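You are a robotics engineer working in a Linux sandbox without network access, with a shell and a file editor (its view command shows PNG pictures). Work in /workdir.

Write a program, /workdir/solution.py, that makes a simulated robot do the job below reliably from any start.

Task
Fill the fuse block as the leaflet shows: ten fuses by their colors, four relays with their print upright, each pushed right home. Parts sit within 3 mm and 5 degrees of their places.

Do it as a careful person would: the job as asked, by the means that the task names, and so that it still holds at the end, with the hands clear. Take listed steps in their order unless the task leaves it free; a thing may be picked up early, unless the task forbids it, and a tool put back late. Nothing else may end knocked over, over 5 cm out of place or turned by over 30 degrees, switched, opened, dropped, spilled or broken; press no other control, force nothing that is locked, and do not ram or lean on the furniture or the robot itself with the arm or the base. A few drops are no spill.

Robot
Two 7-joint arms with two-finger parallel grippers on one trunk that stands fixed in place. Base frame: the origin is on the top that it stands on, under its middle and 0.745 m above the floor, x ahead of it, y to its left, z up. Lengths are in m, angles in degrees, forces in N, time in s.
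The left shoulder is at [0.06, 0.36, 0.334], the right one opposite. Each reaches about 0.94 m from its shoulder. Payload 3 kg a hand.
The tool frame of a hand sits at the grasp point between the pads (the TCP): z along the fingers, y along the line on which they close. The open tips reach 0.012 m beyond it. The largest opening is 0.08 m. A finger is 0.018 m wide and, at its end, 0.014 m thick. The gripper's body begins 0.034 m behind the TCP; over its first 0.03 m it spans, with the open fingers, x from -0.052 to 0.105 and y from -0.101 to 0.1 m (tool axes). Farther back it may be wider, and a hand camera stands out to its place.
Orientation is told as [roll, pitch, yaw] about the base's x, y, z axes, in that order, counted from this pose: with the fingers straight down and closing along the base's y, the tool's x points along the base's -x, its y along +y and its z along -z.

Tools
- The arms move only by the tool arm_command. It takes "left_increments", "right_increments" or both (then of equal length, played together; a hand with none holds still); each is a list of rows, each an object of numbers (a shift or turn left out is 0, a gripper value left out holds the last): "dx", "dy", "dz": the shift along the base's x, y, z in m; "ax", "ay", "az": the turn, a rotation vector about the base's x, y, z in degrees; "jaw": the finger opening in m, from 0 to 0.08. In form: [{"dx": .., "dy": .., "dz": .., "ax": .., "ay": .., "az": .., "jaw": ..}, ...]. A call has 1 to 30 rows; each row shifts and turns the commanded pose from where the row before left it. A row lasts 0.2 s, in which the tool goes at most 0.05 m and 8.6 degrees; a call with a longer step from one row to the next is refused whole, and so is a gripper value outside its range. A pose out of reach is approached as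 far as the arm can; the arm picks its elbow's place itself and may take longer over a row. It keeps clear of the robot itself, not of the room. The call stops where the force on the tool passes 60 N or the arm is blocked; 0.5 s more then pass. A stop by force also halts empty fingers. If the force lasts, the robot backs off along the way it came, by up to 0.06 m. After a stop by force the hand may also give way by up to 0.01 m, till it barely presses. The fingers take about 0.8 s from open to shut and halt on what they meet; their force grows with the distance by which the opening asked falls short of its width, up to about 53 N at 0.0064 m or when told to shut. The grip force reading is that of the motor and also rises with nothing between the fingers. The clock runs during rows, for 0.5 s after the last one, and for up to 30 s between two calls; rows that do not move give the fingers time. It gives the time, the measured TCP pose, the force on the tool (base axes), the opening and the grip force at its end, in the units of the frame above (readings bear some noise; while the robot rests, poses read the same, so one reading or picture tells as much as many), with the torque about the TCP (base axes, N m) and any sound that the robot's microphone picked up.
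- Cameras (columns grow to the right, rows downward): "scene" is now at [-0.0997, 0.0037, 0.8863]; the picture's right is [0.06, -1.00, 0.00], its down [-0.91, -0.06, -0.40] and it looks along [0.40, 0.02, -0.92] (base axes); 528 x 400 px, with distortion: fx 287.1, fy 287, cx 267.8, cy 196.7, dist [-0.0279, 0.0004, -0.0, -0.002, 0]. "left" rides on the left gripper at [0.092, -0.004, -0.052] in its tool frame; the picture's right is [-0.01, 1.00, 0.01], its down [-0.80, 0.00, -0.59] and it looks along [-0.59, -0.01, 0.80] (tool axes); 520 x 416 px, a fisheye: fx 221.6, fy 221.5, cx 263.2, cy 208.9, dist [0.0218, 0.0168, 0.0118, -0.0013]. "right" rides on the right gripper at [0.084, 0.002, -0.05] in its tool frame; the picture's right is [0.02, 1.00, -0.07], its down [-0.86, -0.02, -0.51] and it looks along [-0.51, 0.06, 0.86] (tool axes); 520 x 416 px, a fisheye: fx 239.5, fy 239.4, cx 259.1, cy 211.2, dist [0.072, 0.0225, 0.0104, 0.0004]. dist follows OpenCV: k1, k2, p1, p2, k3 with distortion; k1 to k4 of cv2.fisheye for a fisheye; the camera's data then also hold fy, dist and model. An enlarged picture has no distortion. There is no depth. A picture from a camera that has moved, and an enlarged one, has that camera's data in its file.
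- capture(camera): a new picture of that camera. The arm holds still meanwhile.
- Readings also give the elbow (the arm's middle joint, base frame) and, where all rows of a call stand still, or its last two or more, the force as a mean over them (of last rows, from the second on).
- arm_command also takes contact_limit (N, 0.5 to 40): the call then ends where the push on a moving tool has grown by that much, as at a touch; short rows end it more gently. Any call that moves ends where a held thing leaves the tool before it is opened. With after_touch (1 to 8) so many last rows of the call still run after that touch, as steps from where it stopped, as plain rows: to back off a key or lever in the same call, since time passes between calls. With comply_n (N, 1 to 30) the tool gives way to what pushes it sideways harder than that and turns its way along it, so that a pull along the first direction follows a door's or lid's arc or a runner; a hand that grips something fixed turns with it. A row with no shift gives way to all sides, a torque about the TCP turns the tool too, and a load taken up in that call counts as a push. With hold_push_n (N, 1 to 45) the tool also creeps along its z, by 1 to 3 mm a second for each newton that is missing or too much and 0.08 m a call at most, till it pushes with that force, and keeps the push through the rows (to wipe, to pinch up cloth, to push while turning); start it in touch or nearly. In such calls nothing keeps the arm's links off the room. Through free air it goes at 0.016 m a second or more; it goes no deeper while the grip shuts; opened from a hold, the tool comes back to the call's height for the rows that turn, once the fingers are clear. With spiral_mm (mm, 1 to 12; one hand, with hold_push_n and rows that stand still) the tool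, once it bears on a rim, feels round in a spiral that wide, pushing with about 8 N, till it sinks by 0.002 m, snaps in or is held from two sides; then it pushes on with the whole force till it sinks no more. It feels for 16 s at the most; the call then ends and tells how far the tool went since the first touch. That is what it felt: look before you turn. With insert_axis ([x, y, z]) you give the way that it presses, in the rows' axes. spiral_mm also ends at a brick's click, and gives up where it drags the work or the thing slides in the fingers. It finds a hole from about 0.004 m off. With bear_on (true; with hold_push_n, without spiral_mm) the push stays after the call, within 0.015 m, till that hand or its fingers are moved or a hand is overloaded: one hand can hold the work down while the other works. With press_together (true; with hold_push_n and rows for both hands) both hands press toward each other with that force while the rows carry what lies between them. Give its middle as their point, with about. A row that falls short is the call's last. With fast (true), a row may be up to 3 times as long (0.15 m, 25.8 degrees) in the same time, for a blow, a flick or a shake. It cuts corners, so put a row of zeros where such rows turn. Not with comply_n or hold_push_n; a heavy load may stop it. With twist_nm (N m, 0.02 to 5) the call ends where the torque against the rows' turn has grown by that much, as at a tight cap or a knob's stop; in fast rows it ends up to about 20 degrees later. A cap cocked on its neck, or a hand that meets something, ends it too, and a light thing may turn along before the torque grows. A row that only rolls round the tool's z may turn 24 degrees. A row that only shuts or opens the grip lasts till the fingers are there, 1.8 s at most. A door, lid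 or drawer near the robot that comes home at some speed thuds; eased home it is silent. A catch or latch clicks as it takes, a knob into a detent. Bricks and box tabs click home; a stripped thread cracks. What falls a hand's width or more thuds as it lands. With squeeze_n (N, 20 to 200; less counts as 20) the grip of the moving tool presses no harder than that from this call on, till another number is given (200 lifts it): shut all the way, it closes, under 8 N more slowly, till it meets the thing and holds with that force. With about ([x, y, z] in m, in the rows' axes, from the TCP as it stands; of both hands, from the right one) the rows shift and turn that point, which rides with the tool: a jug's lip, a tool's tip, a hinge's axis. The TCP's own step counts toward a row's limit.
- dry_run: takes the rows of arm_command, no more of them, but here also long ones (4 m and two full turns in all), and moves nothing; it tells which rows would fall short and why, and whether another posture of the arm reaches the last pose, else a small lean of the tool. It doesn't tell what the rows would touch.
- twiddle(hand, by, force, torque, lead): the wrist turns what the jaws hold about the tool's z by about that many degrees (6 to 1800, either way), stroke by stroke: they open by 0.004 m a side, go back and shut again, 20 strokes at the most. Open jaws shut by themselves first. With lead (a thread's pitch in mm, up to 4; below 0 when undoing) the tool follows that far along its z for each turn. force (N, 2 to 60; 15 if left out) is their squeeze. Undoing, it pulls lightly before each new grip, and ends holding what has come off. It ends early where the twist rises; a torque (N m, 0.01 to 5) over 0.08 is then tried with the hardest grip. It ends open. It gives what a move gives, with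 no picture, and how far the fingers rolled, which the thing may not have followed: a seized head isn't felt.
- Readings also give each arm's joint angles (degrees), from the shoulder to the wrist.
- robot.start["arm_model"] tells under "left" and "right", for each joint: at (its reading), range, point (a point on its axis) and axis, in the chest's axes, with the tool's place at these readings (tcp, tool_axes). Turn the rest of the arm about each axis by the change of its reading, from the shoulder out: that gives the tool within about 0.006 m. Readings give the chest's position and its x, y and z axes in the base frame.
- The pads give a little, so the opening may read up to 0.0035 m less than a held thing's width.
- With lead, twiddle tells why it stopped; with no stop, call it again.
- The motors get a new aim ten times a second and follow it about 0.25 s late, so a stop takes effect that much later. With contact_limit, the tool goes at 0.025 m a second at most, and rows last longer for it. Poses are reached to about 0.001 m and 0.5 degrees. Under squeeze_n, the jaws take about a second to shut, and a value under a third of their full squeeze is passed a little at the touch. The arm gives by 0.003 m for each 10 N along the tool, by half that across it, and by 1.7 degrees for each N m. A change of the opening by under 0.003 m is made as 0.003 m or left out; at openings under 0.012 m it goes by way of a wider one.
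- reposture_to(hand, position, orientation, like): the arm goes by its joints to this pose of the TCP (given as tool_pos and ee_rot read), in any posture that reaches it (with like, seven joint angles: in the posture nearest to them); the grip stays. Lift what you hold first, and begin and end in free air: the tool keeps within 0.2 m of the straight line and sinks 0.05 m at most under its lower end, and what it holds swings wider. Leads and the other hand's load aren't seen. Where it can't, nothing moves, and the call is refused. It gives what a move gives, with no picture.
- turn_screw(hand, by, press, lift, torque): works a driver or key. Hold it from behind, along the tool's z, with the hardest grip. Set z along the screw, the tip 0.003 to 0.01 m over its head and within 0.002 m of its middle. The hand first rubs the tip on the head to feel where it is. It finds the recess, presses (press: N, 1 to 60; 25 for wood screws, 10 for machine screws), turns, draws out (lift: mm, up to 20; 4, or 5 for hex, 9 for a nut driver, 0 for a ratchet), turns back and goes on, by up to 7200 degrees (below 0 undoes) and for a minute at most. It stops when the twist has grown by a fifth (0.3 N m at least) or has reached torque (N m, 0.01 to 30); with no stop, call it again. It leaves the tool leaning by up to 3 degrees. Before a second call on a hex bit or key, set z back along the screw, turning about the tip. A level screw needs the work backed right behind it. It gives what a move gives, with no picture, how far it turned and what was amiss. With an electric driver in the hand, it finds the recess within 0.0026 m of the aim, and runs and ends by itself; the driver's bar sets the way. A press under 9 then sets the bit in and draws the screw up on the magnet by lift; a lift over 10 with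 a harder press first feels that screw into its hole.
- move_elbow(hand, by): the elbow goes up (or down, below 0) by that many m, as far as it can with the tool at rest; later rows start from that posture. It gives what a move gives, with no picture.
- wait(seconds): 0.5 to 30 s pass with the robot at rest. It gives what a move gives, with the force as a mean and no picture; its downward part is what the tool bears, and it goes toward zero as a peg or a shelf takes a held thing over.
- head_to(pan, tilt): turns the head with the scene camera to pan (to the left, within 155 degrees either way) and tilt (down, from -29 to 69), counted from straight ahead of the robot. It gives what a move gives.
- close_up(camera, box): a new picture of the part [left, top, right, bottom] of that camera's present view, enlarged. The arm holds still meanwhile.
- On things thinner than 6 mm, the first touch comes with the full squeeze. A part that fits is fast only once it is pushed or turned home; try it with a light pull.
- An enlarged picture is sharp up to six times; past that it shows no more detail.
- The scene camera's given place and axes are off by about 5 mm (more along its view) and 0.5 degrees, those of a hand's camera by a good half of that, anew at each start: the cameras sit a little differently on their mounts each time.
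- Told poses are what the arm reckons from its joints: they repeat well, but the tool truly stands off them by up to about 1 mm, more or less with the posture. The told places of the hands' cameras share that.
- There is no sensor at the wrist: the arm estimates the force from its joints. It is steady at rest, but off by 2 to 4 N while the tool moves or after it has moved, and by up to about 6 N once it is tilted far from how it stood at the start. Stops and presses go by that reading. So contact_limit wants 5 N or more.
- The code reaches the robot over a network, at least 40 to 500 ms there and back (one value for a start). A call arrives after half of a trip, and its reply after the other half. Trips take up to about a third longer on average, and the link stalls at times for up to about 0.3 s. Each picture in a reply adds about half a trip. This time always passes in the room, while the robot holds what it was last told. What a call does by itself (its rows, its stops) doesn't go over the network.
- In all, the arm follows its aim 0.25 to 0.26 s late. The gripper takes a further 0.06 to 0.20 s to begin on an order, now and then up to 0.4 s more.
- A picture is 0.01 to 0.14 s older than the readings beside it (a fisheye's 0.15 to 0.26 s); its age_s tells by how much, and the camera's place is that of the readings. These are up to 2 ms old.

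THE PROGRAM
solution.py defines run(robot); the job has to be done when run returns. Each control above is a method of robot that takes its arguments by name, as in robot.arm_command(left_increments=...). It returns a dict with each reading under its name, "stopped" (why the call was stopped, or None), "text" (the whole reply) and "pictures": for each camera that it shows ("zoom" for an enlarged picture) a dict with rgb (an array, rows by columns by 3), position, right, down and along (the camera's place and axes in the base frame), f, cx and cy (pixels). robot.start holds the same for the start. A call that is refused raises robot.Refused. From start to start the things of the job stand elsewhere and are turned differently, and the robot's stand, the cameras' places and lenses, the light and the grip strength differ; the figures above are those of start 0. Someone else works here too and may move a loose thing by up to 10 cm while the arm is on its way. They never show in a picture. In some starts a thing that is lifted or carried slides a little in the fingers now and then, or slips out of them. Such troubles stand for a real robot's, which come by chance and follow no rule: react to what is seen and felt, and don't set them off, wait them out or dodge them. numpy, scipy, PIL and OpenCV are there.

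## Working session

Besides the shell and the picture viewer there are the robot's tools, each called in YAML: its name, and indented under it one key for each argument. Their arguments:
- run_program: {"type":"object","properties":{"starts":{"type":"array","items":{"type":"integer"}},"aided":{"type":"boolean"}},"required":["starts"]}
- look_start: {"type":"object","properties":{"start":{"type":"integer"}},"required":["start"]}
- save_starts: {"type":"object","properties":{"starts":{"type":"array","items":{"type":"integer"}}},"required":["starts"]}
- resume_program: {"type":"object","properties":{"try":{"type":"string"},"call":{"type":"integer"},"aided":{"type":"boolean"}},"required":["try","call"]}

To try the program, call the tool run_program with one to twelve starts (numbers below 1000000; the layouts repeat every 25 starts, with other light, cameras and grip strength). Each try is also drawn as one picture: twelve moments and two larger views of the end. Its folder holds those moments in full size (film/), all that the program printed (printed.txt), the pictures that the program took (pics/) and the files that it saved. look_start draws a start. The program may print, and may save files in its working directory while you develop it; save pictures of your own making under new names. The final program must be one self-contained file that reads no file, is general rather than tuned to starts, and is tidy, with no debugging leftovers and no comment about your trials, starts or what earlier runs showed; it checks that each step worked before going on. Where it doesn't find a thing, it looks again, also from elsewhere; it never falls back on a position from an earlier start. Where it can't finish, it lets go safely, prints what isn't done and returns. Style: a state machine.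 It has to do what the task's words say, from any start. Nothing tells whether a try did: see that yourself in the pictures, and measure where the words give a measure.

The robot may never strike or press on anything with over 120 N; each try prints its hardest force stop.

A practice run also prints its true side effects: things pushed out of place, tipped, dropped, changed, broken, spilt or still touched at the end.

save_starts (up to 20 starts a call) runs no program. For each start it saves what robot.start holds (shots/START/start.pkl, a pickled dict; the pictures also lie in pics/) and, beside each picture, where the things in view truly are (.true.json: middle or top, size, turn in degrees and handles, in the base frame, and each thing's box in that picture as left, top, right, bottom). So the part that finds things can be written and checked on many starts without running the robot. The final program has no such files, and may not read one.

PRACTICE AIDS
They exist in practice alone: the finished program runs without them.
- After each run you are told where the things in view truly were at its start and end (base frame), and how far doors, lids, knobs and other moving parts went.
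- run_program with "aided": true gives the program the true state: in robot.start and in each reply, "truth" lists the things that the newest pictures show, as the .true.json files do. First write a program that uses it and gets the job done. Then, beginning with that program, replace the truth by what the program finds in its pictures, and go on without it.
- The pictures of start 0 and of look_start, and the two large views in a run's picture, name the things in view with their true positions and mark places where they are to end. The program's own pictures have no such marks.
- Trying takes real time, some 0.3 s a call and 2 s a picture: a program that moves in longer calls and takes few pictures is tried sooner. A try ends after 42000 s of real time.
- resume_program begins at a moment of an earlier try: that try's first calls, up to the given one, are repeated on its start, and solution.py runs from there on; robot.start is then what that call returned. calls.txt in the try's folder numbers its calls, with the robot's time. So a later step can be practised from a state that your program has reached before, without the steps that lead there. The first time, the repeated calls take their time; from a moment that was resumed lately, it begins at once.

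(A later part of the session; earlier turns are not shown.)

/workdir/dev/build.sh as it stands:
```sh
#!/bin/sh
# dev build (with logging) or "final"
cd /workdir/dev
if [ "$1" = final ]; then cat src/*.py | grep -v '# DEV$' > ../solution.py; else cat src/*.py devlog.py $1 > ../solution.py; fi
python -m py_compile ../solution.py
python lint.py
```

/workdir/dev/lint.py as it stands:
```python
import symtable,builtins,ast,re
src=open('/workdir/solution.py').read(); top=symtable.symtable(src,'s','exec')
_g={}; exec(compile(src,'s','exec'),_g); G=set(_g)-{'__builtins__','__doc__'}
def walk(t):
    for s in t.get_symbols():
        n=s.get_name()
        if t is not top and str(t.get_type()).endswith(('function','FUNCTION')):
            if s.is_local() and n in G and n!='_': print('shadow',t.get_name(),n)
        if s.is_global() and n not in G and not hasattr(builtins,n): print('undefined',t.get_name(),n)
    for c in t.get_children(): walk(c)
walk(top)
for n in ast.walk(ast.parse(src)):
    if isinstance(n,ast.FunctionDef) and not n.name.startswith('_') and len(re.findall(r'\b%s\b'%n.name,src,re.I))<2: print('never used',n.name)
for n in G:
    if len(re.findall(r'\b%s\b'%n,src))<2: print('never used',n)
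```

run_program:
  starts: [2001,2002,2005,2009,2014,2017,2021,2024]

```text
start 2001: the program ran to its end; ended at 1861 s after 1247 calls; force stops 0; side effects: none; picture: runs/044_start2001/film.png
truly, at the start (base frame, m): maxi fuse middle [0.222, -0.238, -0.006], turned -30.0 degrees; maxi fuse middle [0.289, -0.11, -0.006], turned 177.0 degrees; maxi fuse middle [0.364, -0.291, 0.012], turned 173.0 degrees; maxi fuse middle [0.367, -0.267, 0.012], turned -7.0 degrees; maxi fuse middle [0.302, -0.283, 0.012], turned 173.0 degrees; maxi fuse middle [0.501, -0.221, -0.006], turned -169.0 degrees; maxi fuse middle [0.509, -0.123, -0.006], turned -142.0 degrees; maxi fuse middle [0.444, -0.18, -0.006], turned 124.0 degrees; maxi fuse middle [0.308, -0.236, 0.012], turned 172.0 degrees; maxi fuse middle [0.305, -0.26, 0.012], turned -2.0 degrees; cube relay middle [0.225, -0.524, 0.004], turned 3.0 degrees; cube relay middle [0.22, -0.688, 0.004], turned -168.0 degrees; cube relay middle [0.305, -0.626, 0.004], turned -127.0 degrees; cube relay middle [0.398, -0.752, 0.004], turned -23.0 degrees; leaflet middle [0.616, 0.189, 0.122], turned -84.0 degrees; outlet nut middle [0.51, -0.035, -0.004], turned -59.0 degrees
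truly, at the end (base frame, m): 
Done: all fuses and relays are right home.

start 2002: the program ran to its end; ended at 2208 s after 1338 calls; force stops 0; side effects: none; picture: runs/044_start2002/film.png
truly, at the start (base frame, m): maxi fuse middle [0.287, -0.148, -0.004], turned 98.0 degrees; maxi fuse middle [0.116, -0.196, -0.004], turned 150.0 degrees; maxi fuse middle [0.185, -0.287, -0.004], turned 69.0 degrees; maxi fuse middle [0.226, -0.227, -0.004], turned 12.0 degrees; maxi fuse middle [0.183, -0.416, -0.004], turned -26.0 degrees; maxi fuse middle [0.343, -0.203, -0.004], turned 28.0 degrees; maxi fuse middle [0.365, -0.326, 0.013], turned -179.0 degrees; maxi fuse middle [0.364, -0.279, 0.013], turned 1.0 degrees; maxi fuse middle [0.364, -0.303, 0.013], turned 1.0 degrees; maxi fuse middle [0.365, -0.35, 0.013], turned -179.0 degrees; cube relay middle [0.204, -0.62, 0.005], turned 18.0 degrees; cube relay middle [0.125, -0.672, 0.005], turned -45.0 degrees; cube relay middle [0.198, -0.565, 0.005], turned -86.0 degrees; cube relay middle [0.366, -0.788, 0.016], turned -176.0 degrees; leaflet middle [0.64, 0.117, 0.127], turned -91.0 degrees; outlet nut middle [0.48, 0.017, -0.003], turned -58.0 degrees
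truly, at the end (base frame, m): maxi fuse middle [0.296, -0.423, 0.035], turned -1.0 degrees; maxi fuse middle [0.295, -0.486, 0.034], turned 179.0 degrees; maxi fuse middle [0.293, -0.569, 0.035], turned 179.0 degrees; maxi fuse middle [0.294, -0.528, 0.034], turned 179.0 degrees; maxi fuse middle [0.295, -0.465, 0.034], turned 179.0 degrees; maxi fuse middle [0.294, -0.549, 0.034], turned 179.0 degrees; maxi fuse middle [0.296, -0.403, 0.034], turned -1.0 degrees; maxi fuse middle [0.295, -0.507, 0.035], turned 179.0 degrees; maxi fuse middle [0.295, -0.444, 0.035], turned -1.0 degrees; maxi fuse middle [0.293, -0.59, 0.034], turned 179.0 degrees; cube relay middle [0.349, -0.524, 0.037], turned -1.0 degrees; cube relay middle [0.351, -0.418, 0.037], turned -1.0 degrees; cube relay middle [0.348, -0.577, 0.037], turned -1.0 degrees; cube relay middle [0.35, -0.471, 0.037], turned -1.0 degrees; relay holder middle [0.343, -0.757, 0.0], turned -101.0 degrees; leaflet middle [0.559, -0.463, 0.127], turned -92.0 degrees
Done: all fuses and relays are right home.

start 2005: the program ran to its end; ended at 1827 s after 1042 calls; force stops 0; side effects: none; picture: runs/044_start2005/film.png
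truly, at the start (base frame, m): maxi fuse middle [0.155, 0.138, 0.02], turned -143.0 degrees; maxi fuse middle [0.324, 0.181, 0.002], turned -107.0 degrees; maxi fuse middle [0.179, 0.097, 0.02], turned -148.0 degrees; maxi fuse middle [0.36, 0.105, 0.002], turned -33.0 degrees; maxi fuse middle [0.168, 0.035, 0.002], turned 22.0 degrees; maxi fuse middle [0.391, 0.318, 0.002], turned -60.0 degrees; maxi fuse middle [0.496, 0.217, 0.002], turned 60.0 degrees; maxi fuse middle [0.232, 0.13, 0.02], turned 37.0 degrees; maxi fuse middle [0.382, 0.221, 0.002], turned -88.0 degrees; maxi fuse middle [0.388, 0.174, 0.002], turned -78.0 degrees; cube relay middle [0.267, -0.251, 0.011], turned -69.0 degrees; cube relay middle [0.193, -0.245, 0.011], turned 126.0 degrees; cube relay middle [0.445, -0.275, 0.011], turned 79.0 degrees; cube relay middle [0.379, -0.284, 0.022], turned -5.0 degrees; leaflet middle [0.597, -0.08, 0.14], turned -89.0 degrees; outlet nut middle [0.438, 0.341, 0.004], turned -120.0 degrees
truly, at the end (base frame, m): maxi fuse middle [0.312, -0.04, 0.041], turned -175.0 degrees; maxi fuse middle [0.306, 0.022, 0.041], turned -175.0 degrees; maxi fuse middle [0.32, -0.123, 0.041], turned -175.0 degrees; maxi fuse middle [0.316, -0.081, 0.042], turned 5.0 degrees; maxi fuse middle [0.31, -0.019, 0.041], turned 5.0 degrees; maxi fuse middle [0.318, -0.102, 0.04], turned -175.0 degrees; maxi fuse middle [0.305, 0.043, 0.04], turned 5.0 degrees; maxi fuse middle [0.314, -0.061, 0.041], turned 5.0 degrees; maxi fuse middle [0.308, 0.002, 0.04], turned -175.0 degrees; maxi fuse middle [0.321, -0.143, 0.041], turned -175.0 degrees; cube relay middle [0.37, -0.072, 0.043], turned 5.0 degrees; cube relay middle [0.375, -0.124, 0.043], turned 5.0 degrees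; cube relay middle [0.36, 0.034, 0.043], turned 5.0 degrees; cube relay middle [0.365, -0.019, 0.043], turned 6.0 degrees; water outlet middle [0.398, 0.625, 0.022], turned -75.0 degrees; leaflet middle [0.589, 0.598, 0.14], turned -85.0 degrees
Done: all fuses and relays are right home.

start 2009: the program ran to its end; ended at 1983 s after 1280 calls; force stops 0; side effects: none; picture: runs/044_start2009/film.png
truly, at the start (base frame, m): maxi fuse middle [0.258, 0.23, -0.002], turned -131.0 degrees; maxi fuse middle [0.271, 0.146, 0.016], turned -172.0 degrees; maxi fuse middle [0.337, 0.155, 0.016], turned -172.0 degrees; maxi fuse middle [0.335, 0.044, -0.002], turned 7.0 degrees; maxi fuse middle [0.282, 0.07, 0.016], turned -172.0 degrees; maxi fuse middle [0.506, 0.112, -0.002], turned 130.0 degrees; maxi fuse middle [0.274, 0.121, 0.016], turned -172.0 degrees; maxi fuse middle [0.427, 0.158, -0.002], turned -117.0 degrees; maxi fuse middle [0.413, 0.069, -0.002], turned 93.0 degrees; maxi fuse middle [0.453, -0.011, -0.002], turned 112.0 degrees; cube relay middle [0.185, -0.306, 0.007], turned 95.0 degrees; cube relay middle [0.468, -0.244, 0.007], turned 167.0 degrees; cube relay middle [0.429, -0.333, 0.007], turned 135.0 degrees; leaflet middle [0.611, -0.178, 0.122], turned -92.0 degrees; outlet nut middle [0.463, 0.276, -0.001], turned -45.0 degrees; rusty thermostat middle [0.388, 0.321, 0.026], turned -143.0 degrees
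truly, at the end (base frame, m): maxi fuse middle [0.285, -0.089, 0.038], turned 177.0 degrees; maxi fuse middle [0.28, -0.178, 0.038], turned 177.0 degrees; maxi fuse middle [0.288, -0.022, 0.038], turned 177.0 degrees; maxi fuse middle [0.286, -0.067, 0.038], turned 177.0 degrees; maxi fuse middle [0.283, -0.134, 0.038], turned 177.0 degrees; maxi fuse middle [0.289, 0.0, 0.038], turned -3.0 degrees; maxi fuse middle [0.282, -0.156, 0.039], turned 177.0 degrees; maxi fuse middle [0.284, -0.111, 0.038], turned 177.0 degrees; maxi fuse middle [0.287, -0.044, 0.039], turned 177.0 degrees; maxi fuse middle [0.28, -0.201, 0.039], turned 177.0 degrees; cube relay middle [0.342, -0.131, 0.042], turned -3.0 degrees; cube relay middle [0.339, -0.188, 0.042], turned -3.0 degrees; cube relay middle [0.347, -0.018, 0.041], turned -3.0 degrees; cube relay middle [0.344, -0.075, 0.041], turned -2.0 degrees; scrap dish middle [0.32, 0.74, 0.008], turned -127.0 degrees; water outlet middle [0.468, 0.488, 0.017], turned -133.0 degrees
Done: all fuses and relays are right home.

start 2014: the program ran to its end; ended at 1622 s after 1048 calls; force stops 0; side effects: none; picture: runs/044_start2014/film.png
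truly, at the start (base frame, m): maxi fuse middle [0.159, 0.116, 0.018], turned -165.0 degrees; maxi fuse middle [0.171, 0.237, 0.0], turned 92.0 degrees; maxi fuse middle [0.235, 0.085, 0.018], turned -165.0 degrees; maxi fuse middle [0.146, 0.165, 0.018], turned 10.0 degrees; maxi fuse middle [0.196, -0.098, 0.0], turned -173.0 degrees; maxi fuse middle [0.312, 0.133, 0.0], turned 172.0 degrees; maxi fuse middle [0.308, 0.264, 0.0], turned 156.0 degrees; maxi fuse middle [0.323, 0.196, 0.0], turned 81.0 degrees; maxi fuse middle [0.4, 0.08, 0.0], turned 150.0 degrees; maxi fuse middle [0.165, 0.092, 0.018], turned 15.0 degrees; cube relay middle [0.123, -0.136, 0.009], turned 20.0 degrees; cube relay middle [0.246, -0.318, 0.009], turned 45.0 degrees; cube relay middle [0.452, -0.201, 0.009], turned 153.0 degrees; cube relay middle [0.468, -0.332, 0.009], turned -131.0 degrees; leaflet middle [0.557, 0.571, 0.127], turned -84.0 degrees; leaflet middle [0.575, 0.034, 0.127], turned -83.0 degrees
truly, at the end (base frame, m): maxi fuse middle [0.299, -0.158, 0.041], turned 6.0 degrees; maxi fuse middle [0.289, -0.071, 0.04], turned -174.0 degrees; maxi fuse middle [0.282, -0.005, 0.04], turned -174.0 degrees; maxi fuse middle [0.287, -0.049, 0.04], turned 6.0 degrees; maxi fuse middle [0.294, -0.114, 0.04], turned -174.0 degrees; maxi fuse middle [0.297, -0.136, 0.04], turned -174.0 degrees; maxi fuse middle [0.28, 0.017, 0.04], turned -174.0 degrees; maxi fuse middle [0.292, -0.092, 0.04], turned -174.0 degrees; maxi fuse middle [0.301, -0.18, 0.04], turned -174.0 degrees; maxi fuse middle [0.285, -0.027, 0.04], turned 6.0 degrees; cube relay middle [0.351, -0.103, 0.043], turned 6.0 degrees; cube relay middle [0.339, 0.008, 0.043], turned 6.0 degrees; cube relay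 middle [0.357, -0.159, 0.044], turned 6.0 degrees; cube relay middle [0.345, -0.047, 0.043], turned 7.0 degrees; water outlet middle [0.389, 0.584, 0.02], turned -27.0 degrees; leaflet middle [0.557, 0.571, 0.127], turned -84.0 degrees
Done: all fuses and relays are right home.

start 2017: the program ran to its end; ended at 1734 s after 1111 calls; force stops 0; side effects: none; picture: runs/044_start2017/film.png
truly, at the start (base frame, m): maxi fuse middle [0.161, 0.001, 0.004], turned -14.0 degrees; maxi fuse middle [0.296, 0.091, 0.021], turned -175.0 degrees; maxi fuse middle [0.257, 0.037, 0.004], turned -79.0 degrees; maxi fuse middle [0.201, 0.077, 0.004], turned -149.0 degrees; maxi fuse middle [0.509, 0.153, 0.004], turned 113.0 degrees; maxi fuse middle [0.357, 0.12, 0.021], turned 10.0 degrees; maxi fuse middle [0.359, 0.096, 0.021], turned -175.0 degrees; maxi fuse middle [0.225, 0.015, 0.004], turned 7.0 degrees; maxi fuse middle [0.497, 0.035, 0.004], turned -167.0 degrees; cube relay middle [0.27, -0.276, 0.013], turned -17.0 degrees; cube relay middle [0.243, -0.392, 0.013], turned 35.0 degrees; cube relay middle [0.361, -0.29, 0.013], turned 144.0 degrees; cube relay middle [0.347, -0.414, 0.024], turned -135.0 degrees; leaflet middle [0.526, -0.237, 0.132], turned -88.0 degrees; leaflet middle [0.649, 0.495, 0.132], turned -91.0 degrees; outlet nut middle [0.457, 0.324, 0.005], turned -68.0 degrees
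truly, at the end (base frame, m): maxi fuse middle [0.304, -0.194, 0.043], turned 179.0 degrees; maxi fuse middle [0.305, -0.109, 0.043], turned -1.0 degrees; maxi fuse middle [0.306, -0.046, 0.043], turned 179.0 degrees; maxi fuse middle [0.304, -0.152, 0.043], turned 179.0 degrees; maxi fuse middle [0.305, -0.088, 0.043], turned 179.0 degrees; maxi fuse middle [0.304, -0.173, 0.043], turned 179.0 degrees; maxi fuse middle [0.306, -0.025, 0.044], turned -1.0 degrees; maxi fuse middle [0.305, -0.13, 0.043], turned 179.0 degrees; maxi fuse middle [0.306, -0.067, 0.043], turned -1.0 degrees; maxi fuse middle [0.304, -0.215, 0.043], turned 179.0 degrees; cube relay middle [0.36, -0.147, 0.045], turned -1.0 degrees; cube relay middle [0.362, -0.04, 0.046], turned -1.0 degrees; cube relay middle [0.359, -0.201, 0.045], turned -1.0 degrees; cube relay middle [0.361, -0.094, 0.046], turned 0.0 degrees; scrap dish middle [0.345, 0.722, 0.016], turned -133.0 degrees; water outlet middle [0.452, 0.486, 0.023], turned -94.0 degrees
Done: all fuses and relays are right home.

start 2021: the program ran to its end; ended at 1747 s after 945 calls; force stops 1, the hardest at 60 N; side effects: none; picture: runs/044_start2021/film.png
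truly, at the start (base frame, m): maxi fuse middle [0.25, 0.266, 0.0], turned 23.0 degrees; maxi fuse middle [0.139, 0.184, 0.0], turned 177.0 degrees; maxi fuse middle [0.327, 0.146, 0.017], turned -170.0 degrees; maxi fuse middle [0.335, 0.1, 0.017], turned -170.0 degrees; maxi fuse middle [0.168, 0.017, 0.0], turned -107.0 degrees; maxi fuse middle [0.427, 0.273, 0.0], turned 37.0 degrees; maxi fuse middle [0.468, 0.194, 0.0], turned 176.0 degrees; maxi fuse middle [0.27, 0.113, 0.017], turned -170.0 degrees; maxi fuse middle [0.479, 0.113, 0.0], turned 109.0 degrees; maxi fuse middle [0.266, 0.136, 0.017], turned -170.0 degrees; cube relay middle [0.249, -0.168, 0.012], turned 97.0 degrees; cube relay middle [0.307, -0.302, 0.02], turned -111.0 degrees; cube relay middle [0.436, -0.213, 0.009], turned -173.0 degrees; cube relay middle [0.251, -0.298, 0.02], turned -38.0 degrees; leaflet middle [0.573, 0.559, 0.136], turned -85.0 degrees; leaflet middle [0.592, -0.145, 0.136], turned -79.0 degrees
truly, at the end (base frame, m): maxi fuse middle [0.295, -0.078, 0.038], turned -175.0 degrees; maxi fuse middle [0.29, -0.016, 0.038], turned -175.0 degrees; maxi fuse middle [0.303, -0.16, 0.038], turned -175.0 degrees; maxi fuse middle [0.299, -0.119, 0.038], turned -175.0 degrees; maxi fuse middle [0.294, -0.058, 0.039], turned 5.0 degrees; maxi fuse middle [0.301, -0.14, 0.038], turned -175.0 degrees; maxi fuse middle [0.288, 0.004, 0.038], turned -175.0 degrees; maxi fuse middle [0.298, -0.099, 0.038], turned -175.0 degrees; maxi fuse middle [0.305, -0.181, 0.039], turned -175.0 degrees; maxi fuse middle [0.292, -0.037, 0.037], turned -175.0 degrees; cube relay middle [0.353, -0.11, 0.04], turned 5.0 degrees; cube relay middle [0.344, -0.005, 0.04], turned 5.0 degrees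; cube relay middle [0.358, -0.162, 0.04], turned 5.0 degrees; cube relay middle [0.348, -0.057, 0.04], turned 6.0 degrees; water outlet middle [0.382, 0.502, 0.019], turned -88.0 degrees; scrap dish middle [0.219, 0.701, 0.01], turned -137.0 degrees
Done: all fuses and relays are right home.

start 2024: the program ran to its end; ended at 1549 s after 1014 calls; force stops 0; side effects: none; picture: runs/044_start2024/film.png
truly, at the start (base frame, m): maxi fuse middle [0.264, 0.048, 0.001], turned -166.0 degrees; maxi fuse middle [0.196, 0.241, 0.001], turned -8.0 degrees; maxi fuse middle [0.337, 0.12, 0.018], turned 180.0 degrees; maxi fuse middle [0.169, 0.023, 0.001], turned -46.0 degrees; maxi fuse middle [0.401, 0.144, 0.018], turned 180.0 degrees; maxi fuse middle [0.318, 0.251, 0.001], turned 120.0 degrees; maxi fuse middle [0.4, 0.12, 0.018], turned 175.0 degrees; maxi fuse middle [0.4, 0.096, 0.018], turned -176.0 degrees; maxi fuse middle [0.337, 0.073, 0.018], turned 0.0 degrees; maxi fuse middle [0.444, 0.021, 0.001], turned -170.0 degrees; cube relay middle [0.208, -0.305, 0.021], turned -39.0 degrees; cube relay middle [0.201, -0.356, 0.021], turned 123.0 degrees; cube relay middle [0.437, -0.251, 0.01], turned 55.0 degrees; cube relay middle [0.331, -0.283, 0.01], turned 19.0 degrees; leaflet middle [0.607, -0.112, 0.129], turned -84.0 degrees; outlet nut middle [0.532, 0.361, 0.002], turned -92.0 degrees
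truly, at the end (base frame, m): maxi fuse middle [0.312, -0.181, 0.04], turned 178.0 degrees; maxi fuse middle [0.315, -0.097, 0.039], turned 178.0 degrees; maxi fuse middle [0.317, -0.034, 0.04], turned 178.0 degrees; maxi fuse middle [0.316, -0.076, 0.039], turned -2.0 degrees; maxi fuse middle [0.314, -0.139, 0.04], turned 178.0 degrees; maxi fuse middle [0.313, -0.16, 0.04], turned 178.0 degrees; maxi fuse middle [0.318, -0.012, 0.04], turned 178.0 degrees; maxi fuse middle [0.314, -0.118, 0.04], turned 178.0 degrees; maxi fuse middle [0.317, -0.055, 0.04], turned -2.0 degrees; maxi fuse middle [0.312, -0.202, 0.039], turned 178.0 degrees; cube relay middle [0.369, -0.136, 0.042], turned -2.0 degrees; cube relay middle [0.367, -0.19, 0.042], turned -2.0 degrees; cube relay middle [0.373, -0.029, 0.042], turned -2.0 degrees; cube relay middle [0.371, -0.082, 0.042], turned -2.0 degrees; scrap dish middle [0.309, 0.684, 0.012], turned -56.0 degrees; water outlet middle [0.483, 0.53, 0.021], turned -100.0 degrees
Done: all fuses and relays are right home.
```

```bash
cd /workdir; python dev/chk.py 044 2>&1 | cut -c1-260; python dev/ends.py 044; cat dev/ends.py dev/tilt.py
```

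```text
044_start2001 FBrS pL phI! pL phI! pL phI! pLS pS phI! D phI! D phI pI pI pI pL phI phILS phI! pL phI pI pI ?
  entered 3.0 6.3 7.6 6.3 8.5 8.3 9.0 9.1 8.8 8.2 6.6 8.8 7.9 8.3 8.7 | seat min score 0.50 heights -1.5..0.3 refused 13
    #227 INSERTED False [-0.1 -1.  -4.3]
    #308 INSERTED False [ 0.3  0.2 -3.7]
    #698 INSERTED False [ 1.1 -0.  -2.8]
    #964 INSERTED False [ 9.7 -2.4 -1.3]
    #1074 INSERTED False [-1.3 -0.5 -2.1]
044_start2002 FBrSS D D pL phI! pI! pLS phI! pL phI! pL pL phI phI D pL phI pL phI! pL phI! pI! phI! pI! pL pI phI! ?! ?
  entered 5.2 4.2 5.8 4.5 8.6 6.6 6.9 7.0 8.0 7.6 6.9 6.5 9.4 6.6 | seat min score 0.54 heights -0.2..2.9 refused 14
    #296 INSERTED False [ 1.5  1.1 -5.7]
    #341 INSERTED False [ 1.4  0.4 -5.7]
    #503 INSERTED False [-0.7  1.  -4.7]
    #587 INSERTED False [ 1.8  1.2 -6.1]
    #918 INSERTED False [ 0.9  0.7 -3.9]
    #1006 INSERTED False [ 1.3  0.2 -3.2]
    #1048 INSERTED False [ 0.   0.8 -2.9]
    #1107 INSERTED False [-1.4  0.7 -4. ]
    #1149 INSERTED False [ 1.3  0.8 -4.2]
    #1263 INSERTED False [ 0.   0.9 -4.2]
044_start2005 FFBrS pS pL phI! pI! phI! pL phI! phI pI! pI pLRS pL phI! phI phI D phI pI phI! phI ?
  entered 6.4 7.5 6.9 6.2 6.9 7.4 9.7 8.1 7.8 11.1 8.5 8.4 6.9 8.2 | seat min score 0.54 heights -0.0..1.5 refused 0
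    #10 FIND_LEAFLETS the leaflets weren't found
    #577 INSERTED False [-0.2  0.8 -2.6]
    #631 LAY dq 4 heard: thud, thud | stopped (left hand): the held thing left the tool
    #631 LAY the left arm stopped on its way: stopped (left hand): the held thing left the tool; the commanded 
    #742 INSERTED False [ 0.4  0.5 -3. ]
    #966 INSERTED False [-0.3  0.2 -3.8]
044_start2009 FBrS pL D phIL pI! phI! pL pS pL phI! pL phIL pI! pI! pL phI! pI! phI! pI! D phI! pI! phI! phI pL phI ?
  entered 5.8 6.4 5.6 5.3 8.1 7.1 8.1 8.9 7.9 4.8 9.3 7.3 7.8 8.1 | seat min score 0.61 heights -0.3..0.5 refused 0
    #280 INSERTED False [-0.3  1.2 -4.1]
    #337 INSERTED False [-1.4  0.6 -4.3]
    #539 INSERTED False [-1.1 -0.7 -4.6]
    #664 INSERTED False [ 1.1 -0.1 -5.4]
    #711 INSERTED False [-0.6 -0.8 -4. ]
    #800 INSERTED False [ 0.5  0.2 -5.2]
    #842 INSERTED False [ 1.5 -0.7 -3.9]
    #905 INSERTED False [ 0.3  1.6 -3.1]
    #946 INSERTED False [-0.2  0.3 -4.3]
    #1028 INSERTED False [-1.3 -1.  -4.8]
    #1070 INSERTED False [-1.6 -1.7 -2.8]
    #1131 INSERTED False [ 1.2  0.  -4.9]
044_start2014 FBrS phI! phI! phI! phIL pI! pI! D pL phI! pI pI! pL phI! phI! phI phI! pI pL phI! ?
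  entered 6.1 7.3 6.6 6.0 7.6 7.6 9.9 6.8 8.0 7.8 8.8 7.3 8.9 8.1 | seat min score 0.53 heights -0.2..1.1 refused 0
    #200 INSERTED False [ 2.1  0.4 -4.2]
    #259 INSERTED False [-0.6  1.  -4.1]
    #316 INSERTED False [ 0.7  1.1 -3.8]
    #405 INSERTED False [ 1.2 -1.1 -5.5]
    #449 INSERTED False [-0.7  0.2 -4.2]
    #559 INSERTED False [-0.1  0.2 -4.7]
    #633 INSERTED False [-0.1  0.2 -4.7]
    #728 INSERTED False [ 0.3 -0.2 -3.8]
    #793 INSERTED False [ 1.6  0.1 -2.6]
    #895 INSERTED False [ 0.8 -0.3 -4.5]
    #1012 INSERTED False [ 0.   0.3 -3.9]
044_start2017 FBrS phIL pL phI! pI! phI! pRS pI! pL pI phRLRS phI pL phI phI pL phI pI phI pI DS phI phI ?
  entered 6.8 5.8 6.7 6.1 12.8 11.4 11.1 11.5 11.2 6.9 11.5 11.3 12.9 11.4 | seat min score 0.56 heights -1.9..-0.4 refused 5
    #283 INSERTED False [ 1.1  0.6 -3.6]
    #326 INSERTED False [ 0.6 -0.5 -4.8]
    #383 INSERTED False [ 0.9  1.9 -4.2]
    #419 PICK stopped in row 6 (right hand): the held thing left the tool
    #421 PICK the relay has left the fingers
    #501 INSERTED False [ 1.1  1.1 -4.8]
    #596 HAND_OVER the fuse has slid in the fingers
    #604 LAY heard: thud | stopped in row 4 (left hand): the held thing left the tool
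    #604 LAY stopped in row 4 (left hand): the held thing left the tool; the commanded pose is now the measured
044_start2021 FBrS pI! pI! pL phI! phIL pI! pL phI pL phI pI phI pI phI pL phI pI! pI! pL phI! ?
  entered 7.4 10.5 11.2 10.7 7.6 10.7 8.3 8.2 7.2 8.7 7.7 7.2 8.0 8.5 | seat min score 0.62 heights -0.4..1.4 refused 0
    #312 PRESS stopped in row 12 (right hand): the force on the tool passed its limit at 60 N
    #773 INSERTED False [ 0.4 -0.3 -3.9]
    #821 INSERTED False [-0.7  0.9 -0.7]
    #912 INSERTED False [-0.6  0.3 -1.6]
044_start2024 FBrS D pLS phI! phI! pI! pRS phI! pI pL phI phI phI pI pI D phI pI pI! pL phI! ?
  entered 6.1 5.9 6.0 5.7 8.8 7.7 7.4 9.5 8.4 8.6 8.2 9.0 8.1 8.8 | seat min score 0.58 heights -0.7..0.5 refused 0
    #175 DRAG left hand oor: row 4 (row 4: the arm is stretched; short by 0.012 m and 0.0 degrees)
    #299 INSERTED False [ 0.9 -0.4 -4.8]
    #357 INSERTED False [ 1.   1.1 -4.2]
    #403 INSERTED False [-1.6 -0.2 -4.7]
    #434 PICK stopped in row 7 (right hand): the held thing left the tool
    #436 PICK the relay has left the fingers
    #523 INSERTED False [ 1.7 -1.6 -5.3]
    #896 INSERTED False [-0.1 -0.5 -1.9]
    #979 INSERTED False [-0.3 -0.4 -2.6]
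"""tile the two top views of the last inspection of each run"""
import sys, glob, os
from PIL import Image, ImageDraw
runs=[os.path.basename(d) for p in sys.argv[1:] for d in sorted(glob.glob('/workdir/runs/'+p+'*'))]
ims=[]
for run in runs:
    fs=sorted(glob.glob(f'/workdir/runs/{run}/pics/*_zoom.png'),key=lambda f:int(os.path.basename(f).split('_')[0]))
    for f in (fs[-6],fs[-3]):
        im=Image.open(f).convert('RGB').resize((390,390),Image.LANCZOS); ImageDraw.Draw(im).text((4,4),run+' '+os.path.basename(f)[:-9],fill=(255,0,255)); ims.append(im)
c=4; r=(len(ims)+c-1)//c
t=Image.new('RGB',(390*c,390*r))
for k,i in enumerate(ims): t.paste(i,(390*(k%c),390*(k//c)))
t.save('/workdir/dev/t.png')
import pickle,glob,sys
for r in sys.argv[1:]:
    fs=sorted(glob.glob(f'/workdir/runs/{r}/p[0-9]*.pkl'))[-6:]; T={}
    for f in fs:
        for t in pickle.load(open(f,'rb'))['truth'] or []:
            if t['name'] in('cube relay','maxi fuse'): T[(t['name'],round(t['centre'][1],2))]=t
    print(r,*['%s%d/%d'%(k[0][5],t['tilt'],1000*t['centre'][2]) for k,t in sorted(T.items())])
```

View /workdir/dev/t.png

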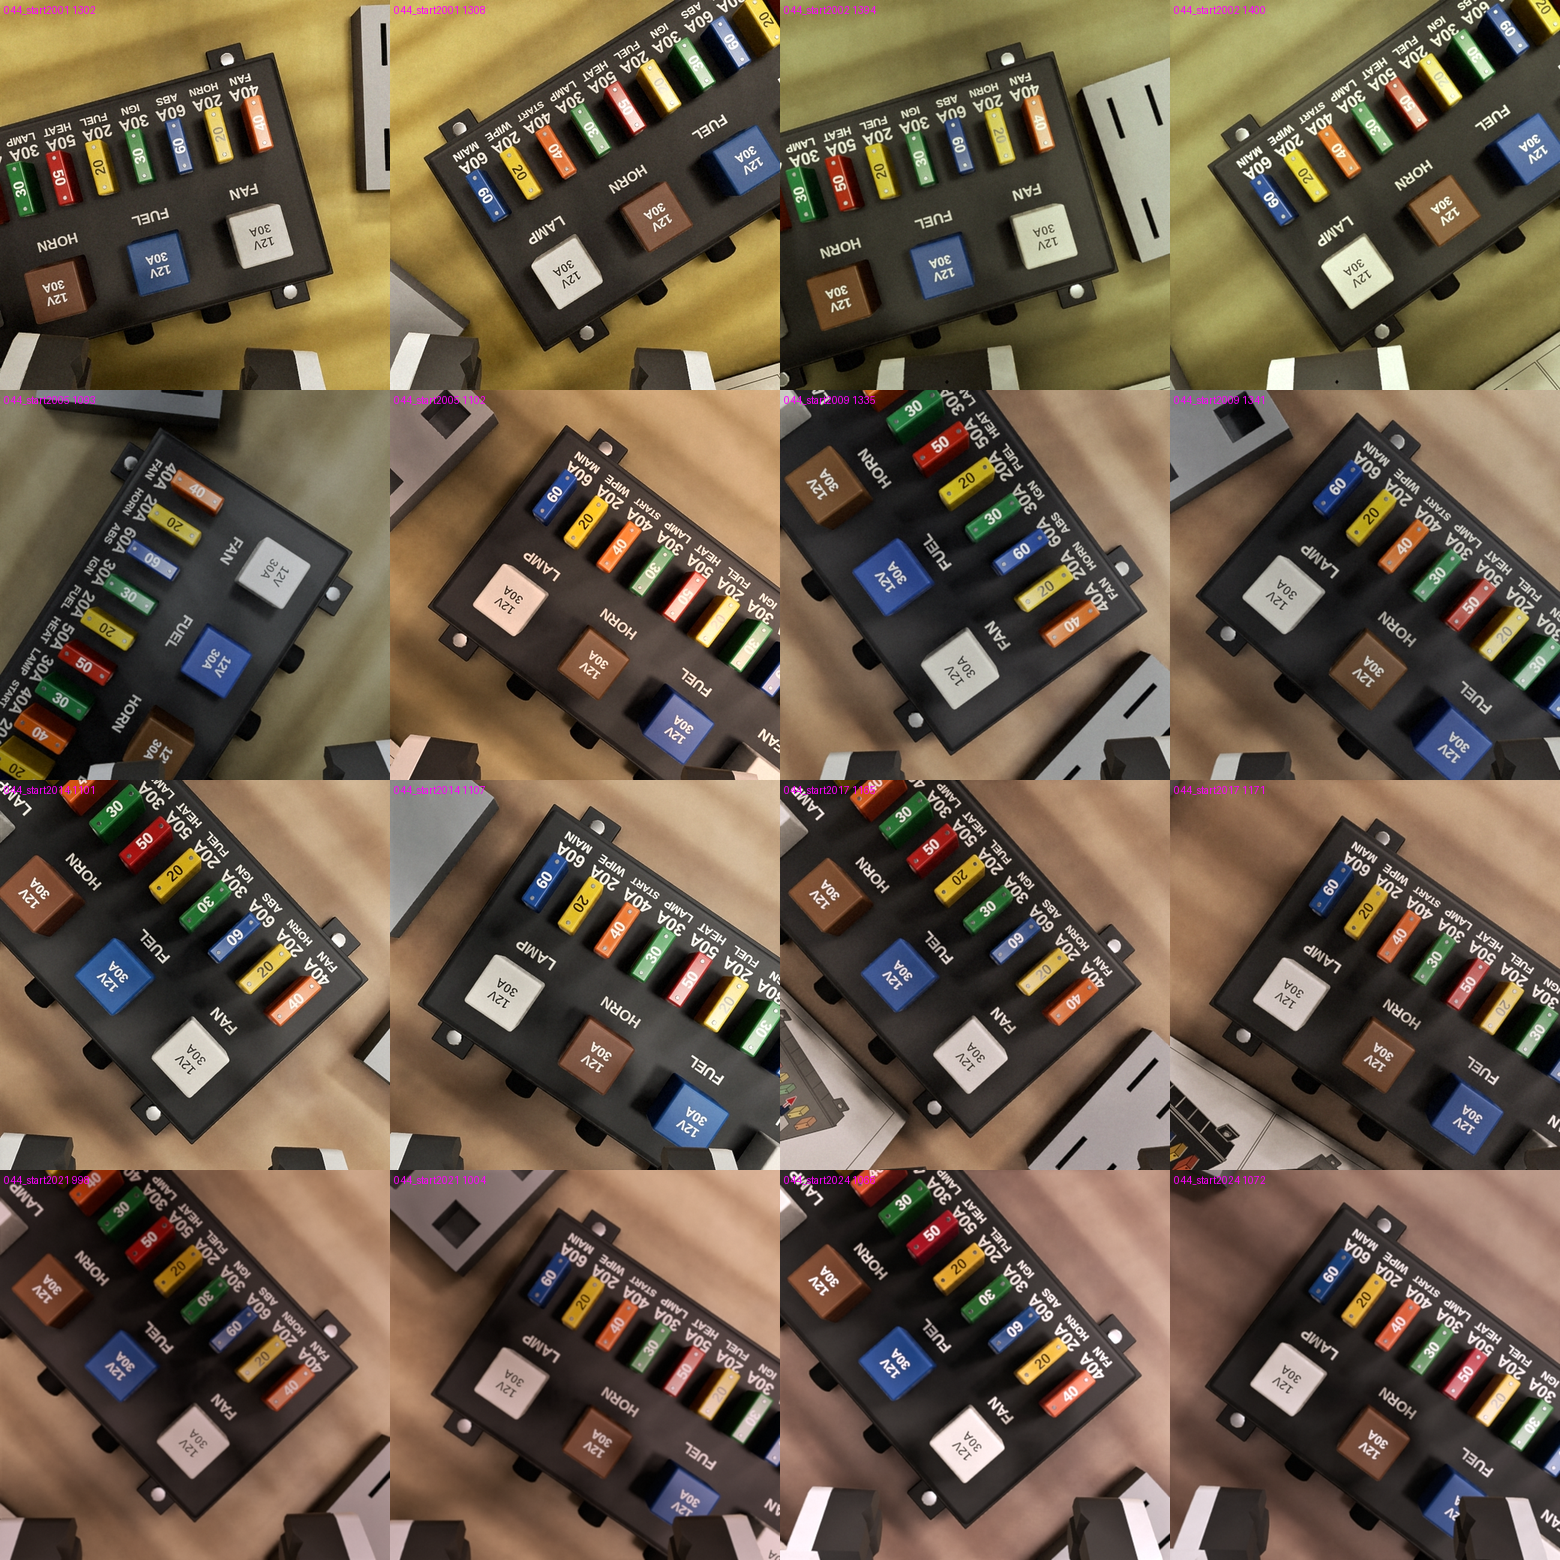

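```bash
cd /workdir; for d in runs/044_*; do echo $d snaps $(grep -c "heard:.*snap" $d/log.txt) PLAY $(grep "^PLAY" $d/log.txt | cut -d' ' -f2 | xargs) TOP $(grep "^TOP" $d/log.txt | cut -d' ' -f2 | xargs); grep "leant" $d/log.txt | head -3; done; a=$(grep -n "#690 " runs/044_start2001/log.txt | cut -d: -f1); sed -n "$((a-6)),$((a+20))p" runs/044_start2001/log.txt | cut -c1-190;  a=$(grep -n "#964 " runs/044_start2001/log.txt | cut -d: -f1); sed -n "$((a-18)),$((a+22))p" runs/044_start2001/log.txt | cut -c1-190
```

```text
runs/044_start2001 snaps 14 PLAY 0.6 0.7 0.6 3.7 0.5 TOP 4.6 4.6 -0.5 -0.4 3.1 3.1
runs/044_start2002 snaps 14 PLAY 0.7 0.5 0.4 0.6 0.5 0.4 0.5 0.6 0.4 0.5 TOP 5.5 6.0 5.7 5.6 3.9 4.0 3.8 4.5 3.2 4.6 1.0
runs/044_start2005 snaps 14 PLAY 0.4 0.4 0.3 TOP -0.1 0.7 1.3 1.1 3.0 4.3 4.6
runs/044_start2009 snaps 14 PLAY 0.3 0.8 0.7 0.4 0.2 0.3 0.3 0.3 0.4 0.4 0.4 0.3 TOP 4.7 5.6 5.6 5.6 4.8 5.8 6.0 4.3 5.2 5.5 5.6 5.6
runs/044_start2014 snaps 14 PLAY 0.7 0.6 0.8 0.4 0.3 0.3 0.3 0.4 0.4 0.4 0.1 TOP 5.4 6.2 5.6 5.7 5.3 5.2 5.0 5.1 3.3 5.4 4.8
runs/044_start2017 snaps 14 PLAY 0.8 0.6 0.8 0.5 TOP 4.0 4.6 5.5 5.2
runs/044_start2021 snaps 14 PLAY 0.4 0.3 0.2 TOP 0.1 0.1 0.5 0.2 4.0 1.4 2.5
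runs/044_start2024 snaps 14 PLAY 0.7 0.7 0.6 0.6 0.1 0.2 TOP 5.5 5.5 6.5 6.1 3.2 4.2
   #685 1015.8 repos r [0.4744, -0.3361, 0.1873] [26.8, -29.1, -34.5] 0.0269 [1.1, 2.1, 3.4] [-29, -9, 41, 152, 135, 6, -92] dq 0 
   REFUSED reposture_to reposture_to was refused: it found no way there; nothing moved {'position': [0.345, -0.392, 0.124], 'orientation': [0.0, 0.0, -83.471], 'like': [-64.099, 15.903, 66.3
   #686 1017.1 repos r [0.4097, -0.386, 0.1323] [15.2, -11.9, -59.0] 0.0269 [2.2, 0.7, 2.8] [-41, 3, 47, 149, 147, -11, -86] dq 7 
   #687 1018.6 repos r [0.3449, -0.3922, 0.1244] [-0.1, 0.0, -83.4] 0.0269 [1.5, -1.4, -0.1] [-65, 16, 67, 147, 148, -30, -67] dq 1 
   #688 dry every row is in reach
   #689 1019.4 arm_c r [0.3451, -0.3921, 0.1244] [-0.1, 0.0, -83.4] 0.0269 [1.5, -1.3, -0.2] [-64, 16, 67, 147, 148, -30, -67]  
   #690 1020.6 arm_c r [0.3451, -0.3919, 0.0938] [0.0, 0.0, -83.3] 0.0269 [1.6, -0.8, 2.2] [-53, 19, 57, 148, 139, -26, -57]  
   #691 close_up right [153, 191, 340, 370] wall 1032 cpu 124
  GRIP 0.72 [ 1.6 -0.2  0.4] [-0.2 -0.3  0.1] *
  GRIP 0.72 [ 1.8 -0.2  0.3] [-0.3 -0.5  0. ] 
  GRIP 0.62 [ 1.  -0.3  0.2] [ 0.2 27.9  0.7] 
   #692 1022.7 arm_c r [0.3457, -0.3933, 0.0662] [-0.3, 0.5, -83.4] 0.0269 [0.3, -0.7, 3.5] [-45, 23, 49, 148, 132, -23, -50]  
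   #693 1024.2 arm_c r [0.3455, -0.3932, 0.063] [-0.3, 0.5, -83.4] 0.0269 [0.2, -2.1, 3.0] [-44, 23, 48, 148, 131, -22, -49]  stopped in row 4 (right hand): TOUCH; the commanded pose now lie
   #694 1027.8 arm_c r [0.3455, -0.3926, 0.0557] [-0.5, 0.6, -83.6] 0.0269 [-0.2, -0.5, 3.5] [-42, 24, 46, 148, 130, -22, -46]  the right went: [-0.0004, 0.0005, -0.0073] | stopped in row 1 
ENTERED 8.5
   #695 1029.0 arm_c r [0.3455, -0.3926, 0.0557] [-0.5, 0.6, -83.6] 0.0269 [-0.8, -0.4, 10.3] [-42, 24, 46, 148, 130, -22, -46]  
   #696 1030.1 arm_c r [0.3455, -0.3926, 0.0557] [-0.5, 0.6, -83.6] 0.0269 [-1.3, 0.0, 17.2] [-42, 24, 46, 148, 129, -22, -46]  
   #697 1031.3 arm_c r [0.3453, -0.3923, 0.055] [-0.5, 0.5, -83.5] 0.0269 [-1.7, 0.1, 22.1] [-41, 24, 46, 148, 129, -22, -46]  
   #698 1032.3 arm_c r [0.3453, -0.3924, 0.055] [-0.5, 0.6, -83.6] 0.0269 [-0.2, -0.8, 3.4] [-42, 24, 46, 148, 129, -22, -46]  
INSERTED False [ 1.1 -0.  -2.8]
   #699 1033.4 arm_c r [0.3455, -0.3923, 0.0551] [-0.9, 0.6, -83.6] 0.0269 [-8.0, -2.6, 5.2] [-42, 24, 46, 148, 129, -22, -46]  
   #700 1034.6 arm_c r [0.3449, -0.3925, 0.0552] [0.0, 0.7, -83.5] 0.0269 [6.9, -1.4, 1.9] [-42, 23, 46, 149, 129, -21, -46]  
   #701 1035.8 arm_c r [0.3451, -0.3924, 0.0553] [-0.3, 0.6, -83.6] 0.0269 [0.5, -0.6, 2.3] [-42, 24, 46, 149, 129, -21, -46]  
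PLAY 0.6
   #702 1037.0 arm_c r [0.3451, -0.3924, 0.0552] [-0.4, 0.6, -83.6] 0.0339 [0.0, -0.9, 2.2] [-42, 24, 46, 149, 129, -21, -46]  
   #703 1038.5 arm_c r [0.3448, -0.3927, 0.1244] [-0.4, 0.6, -83.6] 0.0339 [-0.8, -1.0, 0.3] [-66, 17, 69, 147, 147, -31, -66]  
== PRESS fuse 2 from the left
   #950 1437.8 repos l [0.2999, 0.62, 0.3605] [0.0, 0.0, 0.0] 0.0445 [0.4, -0.7, -0.5] [-38, -36, -7, 148, -5, 67, -42] dq 1 
   #951 1440.7 repos r [0.3589, -0.5162, 0.1248] [-0.3, 0.1, 96.2] 0.0269 [0.7, 0.2, -0.5] [-32, -9, 5, 167, 2, 21, -125] dq 5 
   #952 dry every row is in reach
   #953 1441.5 arm_c r [0.359, -0.5162, 0.1247] [-0.2, 0.0, 96.3] 0.0269 [1.2, 0.0, -0.5] [-32, -9, 5, 167, 2, 21, -125]  
   #954 1442.5 arm_c r [0.3593, -0.5162, 0.0963] [-0.3, 0.0, 96.3] 0.0269 [0.3, -0.4, 1.2] [-32, -2, 5, 167, 1, 14, -124]  
   #955 close_up right [154, 189, 339, 366] wall 1487 cpu 183
  GRIP 0.75 [ 1.1 -0.3 -0.5] [-0.   2.1  0.1] 
  GRIP 0.75 [ 1.3 -0.3 -0.6] [-0.2  1.9 -0.3] *
  GRIP 0.75 [ 1.3 -0.3 -0.6] [-0.3  1.8 -0.6] 
   #956 1444.8 arm_c r [0.3584, -0.5149, 0.0671] [-0.1, -1.6, 96.3] 0.0269 [-0.5, -0.5, 2.2] [-32, 5, 5, 166, 5, 9, -128]  
   #957 1446.3 arm_c r [0.3584, -0.5152, 0.0649] [-0.1, -1.6, 96.2] 0.0269 [0.8, -0.9, 1.9] [-33, 5, 5, 165, 5, 9, -128]  stopped in row 4 (right hand): TOUCH; the commanded pose now lies on
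   #958 1463.2 arm_c r [0.3617, -0.5192, 0.0589] [-0.3, -2.1, 97.0] 0.0269 [1.7, 4.4, 7.5] [-34, 7, 7, 164, 6, 8, -130]  the right went: [0.003, -0.0038, -0.0057]
ENTERED 6.6
   #959 1464.4 arm_c r [0.3618, -0.5196, 0.0586] [-0.3, -2.1, 97.1] 0.0269 [-0.4, 3.2, 13.4] [-34, 7, 7, 164, 6, 8, -130]  
   #960 1465.6 arm_c r [0.3618, -0.5201, 0.0584] [-0.3, -2.1, 97.0] 0.0269 [-0.6, 2.0, 16.0] [-34, 7, 7, 164, 6, 8, -130]  
   #961 1466.8 arm_c r [0.3619, -0.5217, 0.0571] [-0.6, -1.9, 97.0] 0.0269 [1.4, -0.2, 18.2] [-35, 8, 7, 164, 6, 8, -131]  
   #962 1467.9 arm_c r [0.3621, -0.5235, 0.0556] [-0.6, -1.8, 97.0] 0.0271 [0.3, -2.4, 19.7] [-35, 8, 7, 164, 5, 7, -131]  
   #963 1469.1 arm_c r [0.3622, -0.5247, 0.0545] [-0.5, -1.8, 97.0] 0.0271 [1.9, -0.9, 21.2] [-35, 9, 6, 164, 5, 7, -130]  
   #964 1470.1 arm_c r [0.3622, -0.5247, 0.0544] [-0.5, -1.9, 97.0] 0.0271 [0.7, 1.6, 7.9] [-35, 9, 6, 164, 5, 7, -131]  
INSERTED False [ 9.7 -2.4 -1.3]
   #965 1471.2 arm_c r [0.3602, -0.5249, 0.0541] [-0.4, -2.0, 97.1] 0.0271 [4.1, 3.1, 7.3] [-35, 8, 7, 164, 5, 7, -131]  
   #966 1472.4 arm_c r [0.3638, -0.5241, 0.0536] [-0.4, -1.7, 97.1] 0.0271 [-2.6, -0.9, 5.4] [-34, 9, 6, 163, 4, 7, -130]  
   #967 1473.6 arm_c r [0.3615, -0.5244, 0.0537] [-0.5, -1.7, 97.0] 0.0271 [1.8, 3.0, 5.1] [-34, 9, 6, 164, 5, 7, -130]  
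PLAY 3.7
PRINT INSERT: the pins aren't in their slots, so the fuse is laid down and taken anew
   #968 1475.2 arm_c r [0.3604, -0.5248, 0.1236] [-0.4, -1.6, 97.1] 0.0271 [-1.0, -0.6, 0.1] [-34, -7, 6, 166, 6, 22, -131]  
   #969 close_up right [153, 186, 340, 366] wall 1529 cpu 183
  GRIP 0.31 [-2.6 -0.4 -2.1] [ 0.3 -6.3 -0. ] *
  GRIP 0.22 [-5.4 -0.3 -4.6] [-0.2  5.8 -0. ] 
  GRIP 0.26 [-14.6   0.2  -2.9] [ 0.1 12.7 -0.4] 
== LAY fuse 8 from the left
   #970 1478.5 repos r [0.4611, -0.2802, 0.2162] [-24.2, -3.0, 110.2] 0.0271 [0.0, -0.9, 0.9] [-4, -18, 23, 163, 50, 13, -138] dq 3 
   #971 1481.4 repos r [0.4567, -0.1676, 0.1322] [14.5, -28.7, 32.1] 0.0271 [0.1, -0.2, 3.2] [-23, 6, 53, 149, 96, 11, -101] dq 6 
   REFUSED reposture_to reposture_to was refused: it found no way there; nothing moved {'position': [0.444, -0.007, 0.24], 'orientation': [55.792, 25.68, -36.515], 'like': [-50.399, 34.361, 
   #972 1483.2 repos r [0.4436, -0.0825, 0.1496] [42.9, -10.7, -10.2] 0.0271 [0.0, -0.3, 1.5] [-37, 17, 72, 143, 116, 10, -79] dq 5 
   #973 1484.6 repos r [0.444, -0.0069, 0.2407] [55.8, 25.6, -36.3] 0.0271 [0.1, 1.3, 1.4] [-50, 32, 92, 136, 138, 6, -60] dq 6 
   #974 1486.7 repos r [0.1801, -0.1283, 0.1271] [0.2, 39.9, -60.0] 0.0271 [-0.9, -0.6, 0.4] [-52, 48, 88, 159, 148, -17, -56] dq 5 
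   #975 dry every row is in reach
   #976 1487.5 arm_c r [0.1746, -0.1396, 0.127] [0.2, 39.9, -60.0] 0.0271 [-0.7, 1.2, 0.5] [-54, 49, 89, 161, 148, -17, -56]  
   #977 1489.7 arm_c r [0.1733, -0.1394, 0.0543] [0.1, 40.0, -60.0] 0.0271 [-0.6, -0.3, 1.9] [-39, 48, 69, 159, 137, -6, -54]  
   #978 1492.3 arm_c r [0.1737, -0.1397, 0.0224] [0.1, 40.0, -59.9] 0.0271 [-0.9, -0.6, 3.1] [-32, 49, 59, 156, 136, -2, -57]  stopped in row 9 (right hand): TOUCH; the commanded pose now li
```

```bash
cd /workdir; dev/build.sh final; cp solution.py dev/final_045.py; wc -l solution.py; grep -n "log(\|DEV\|open(\|pickle\|truth\|TODO" solution.py | grep -v "np.log"; awk 'length>135{print FILENAME": "FNR": "length}' solution.py; python -m pyflakes solution.py 2>&1 | head; grep -n "#" solution.py | grep -v "# ------"
```

```text
undefined top hand
undefined top i
undefined top x
undefined top y
undefined top _
undefined top dy
undefined top dx
undefined top w
undefined top h
2201 solution.py
solution.py: 1455: 140
python3.13: No module named pyflakes
178:        # Only with the forearm rolled over can the hand point straight down close to the arm's own foot.
240:# The camera mast with its bar; then also its foot, and the room kept round the arms' feet, with their plates.
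604:# The block's frame: origin on its top amid the fuse row, x to the right along that row, y toward the relays.
609:# The outlines printed round the slots: x, y, width, length.
832:        # The turns that leave the body looking about the same, grouped by the side on which they leave the pins.
939:            # Only the pins may decide their side, so the last choice is among turns of one and the same body.
1191:        # The hands meet beside the block, so that a part that slips doesn't fall among the seated ones.
1267:# A grip is the tool's pose in the frame of the part that it holds.
1271:GIVE = 0.014  # how far the arm gives under a firm push
1482:        # Only so much of the onward cost counts as could be saved if the part lay better.
1657:        # With its pins out of sight, only its print tells which way up a relay is.
1711:        # A rack that wasn't made out before has passed for something bulky.
1791:BAD_PICTURE = ValueError, IndexError, cv2.error  # how the numerics fail on a picture that shows nothing of use
1792:GENTLY = 20  # squeeze in N for a part that the fingers may meet askew
1793:LIGHT_PUSH, FIRM_PUSH = 20, 50  # N
1877:        # Furniture may stand beside the table, so the arms don't swing far out either.
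2017:            # Taken by its length, the part may have one pad between its pins.
2119:        # A relay can snap in a little askew; a press on its top sets it flat.
```

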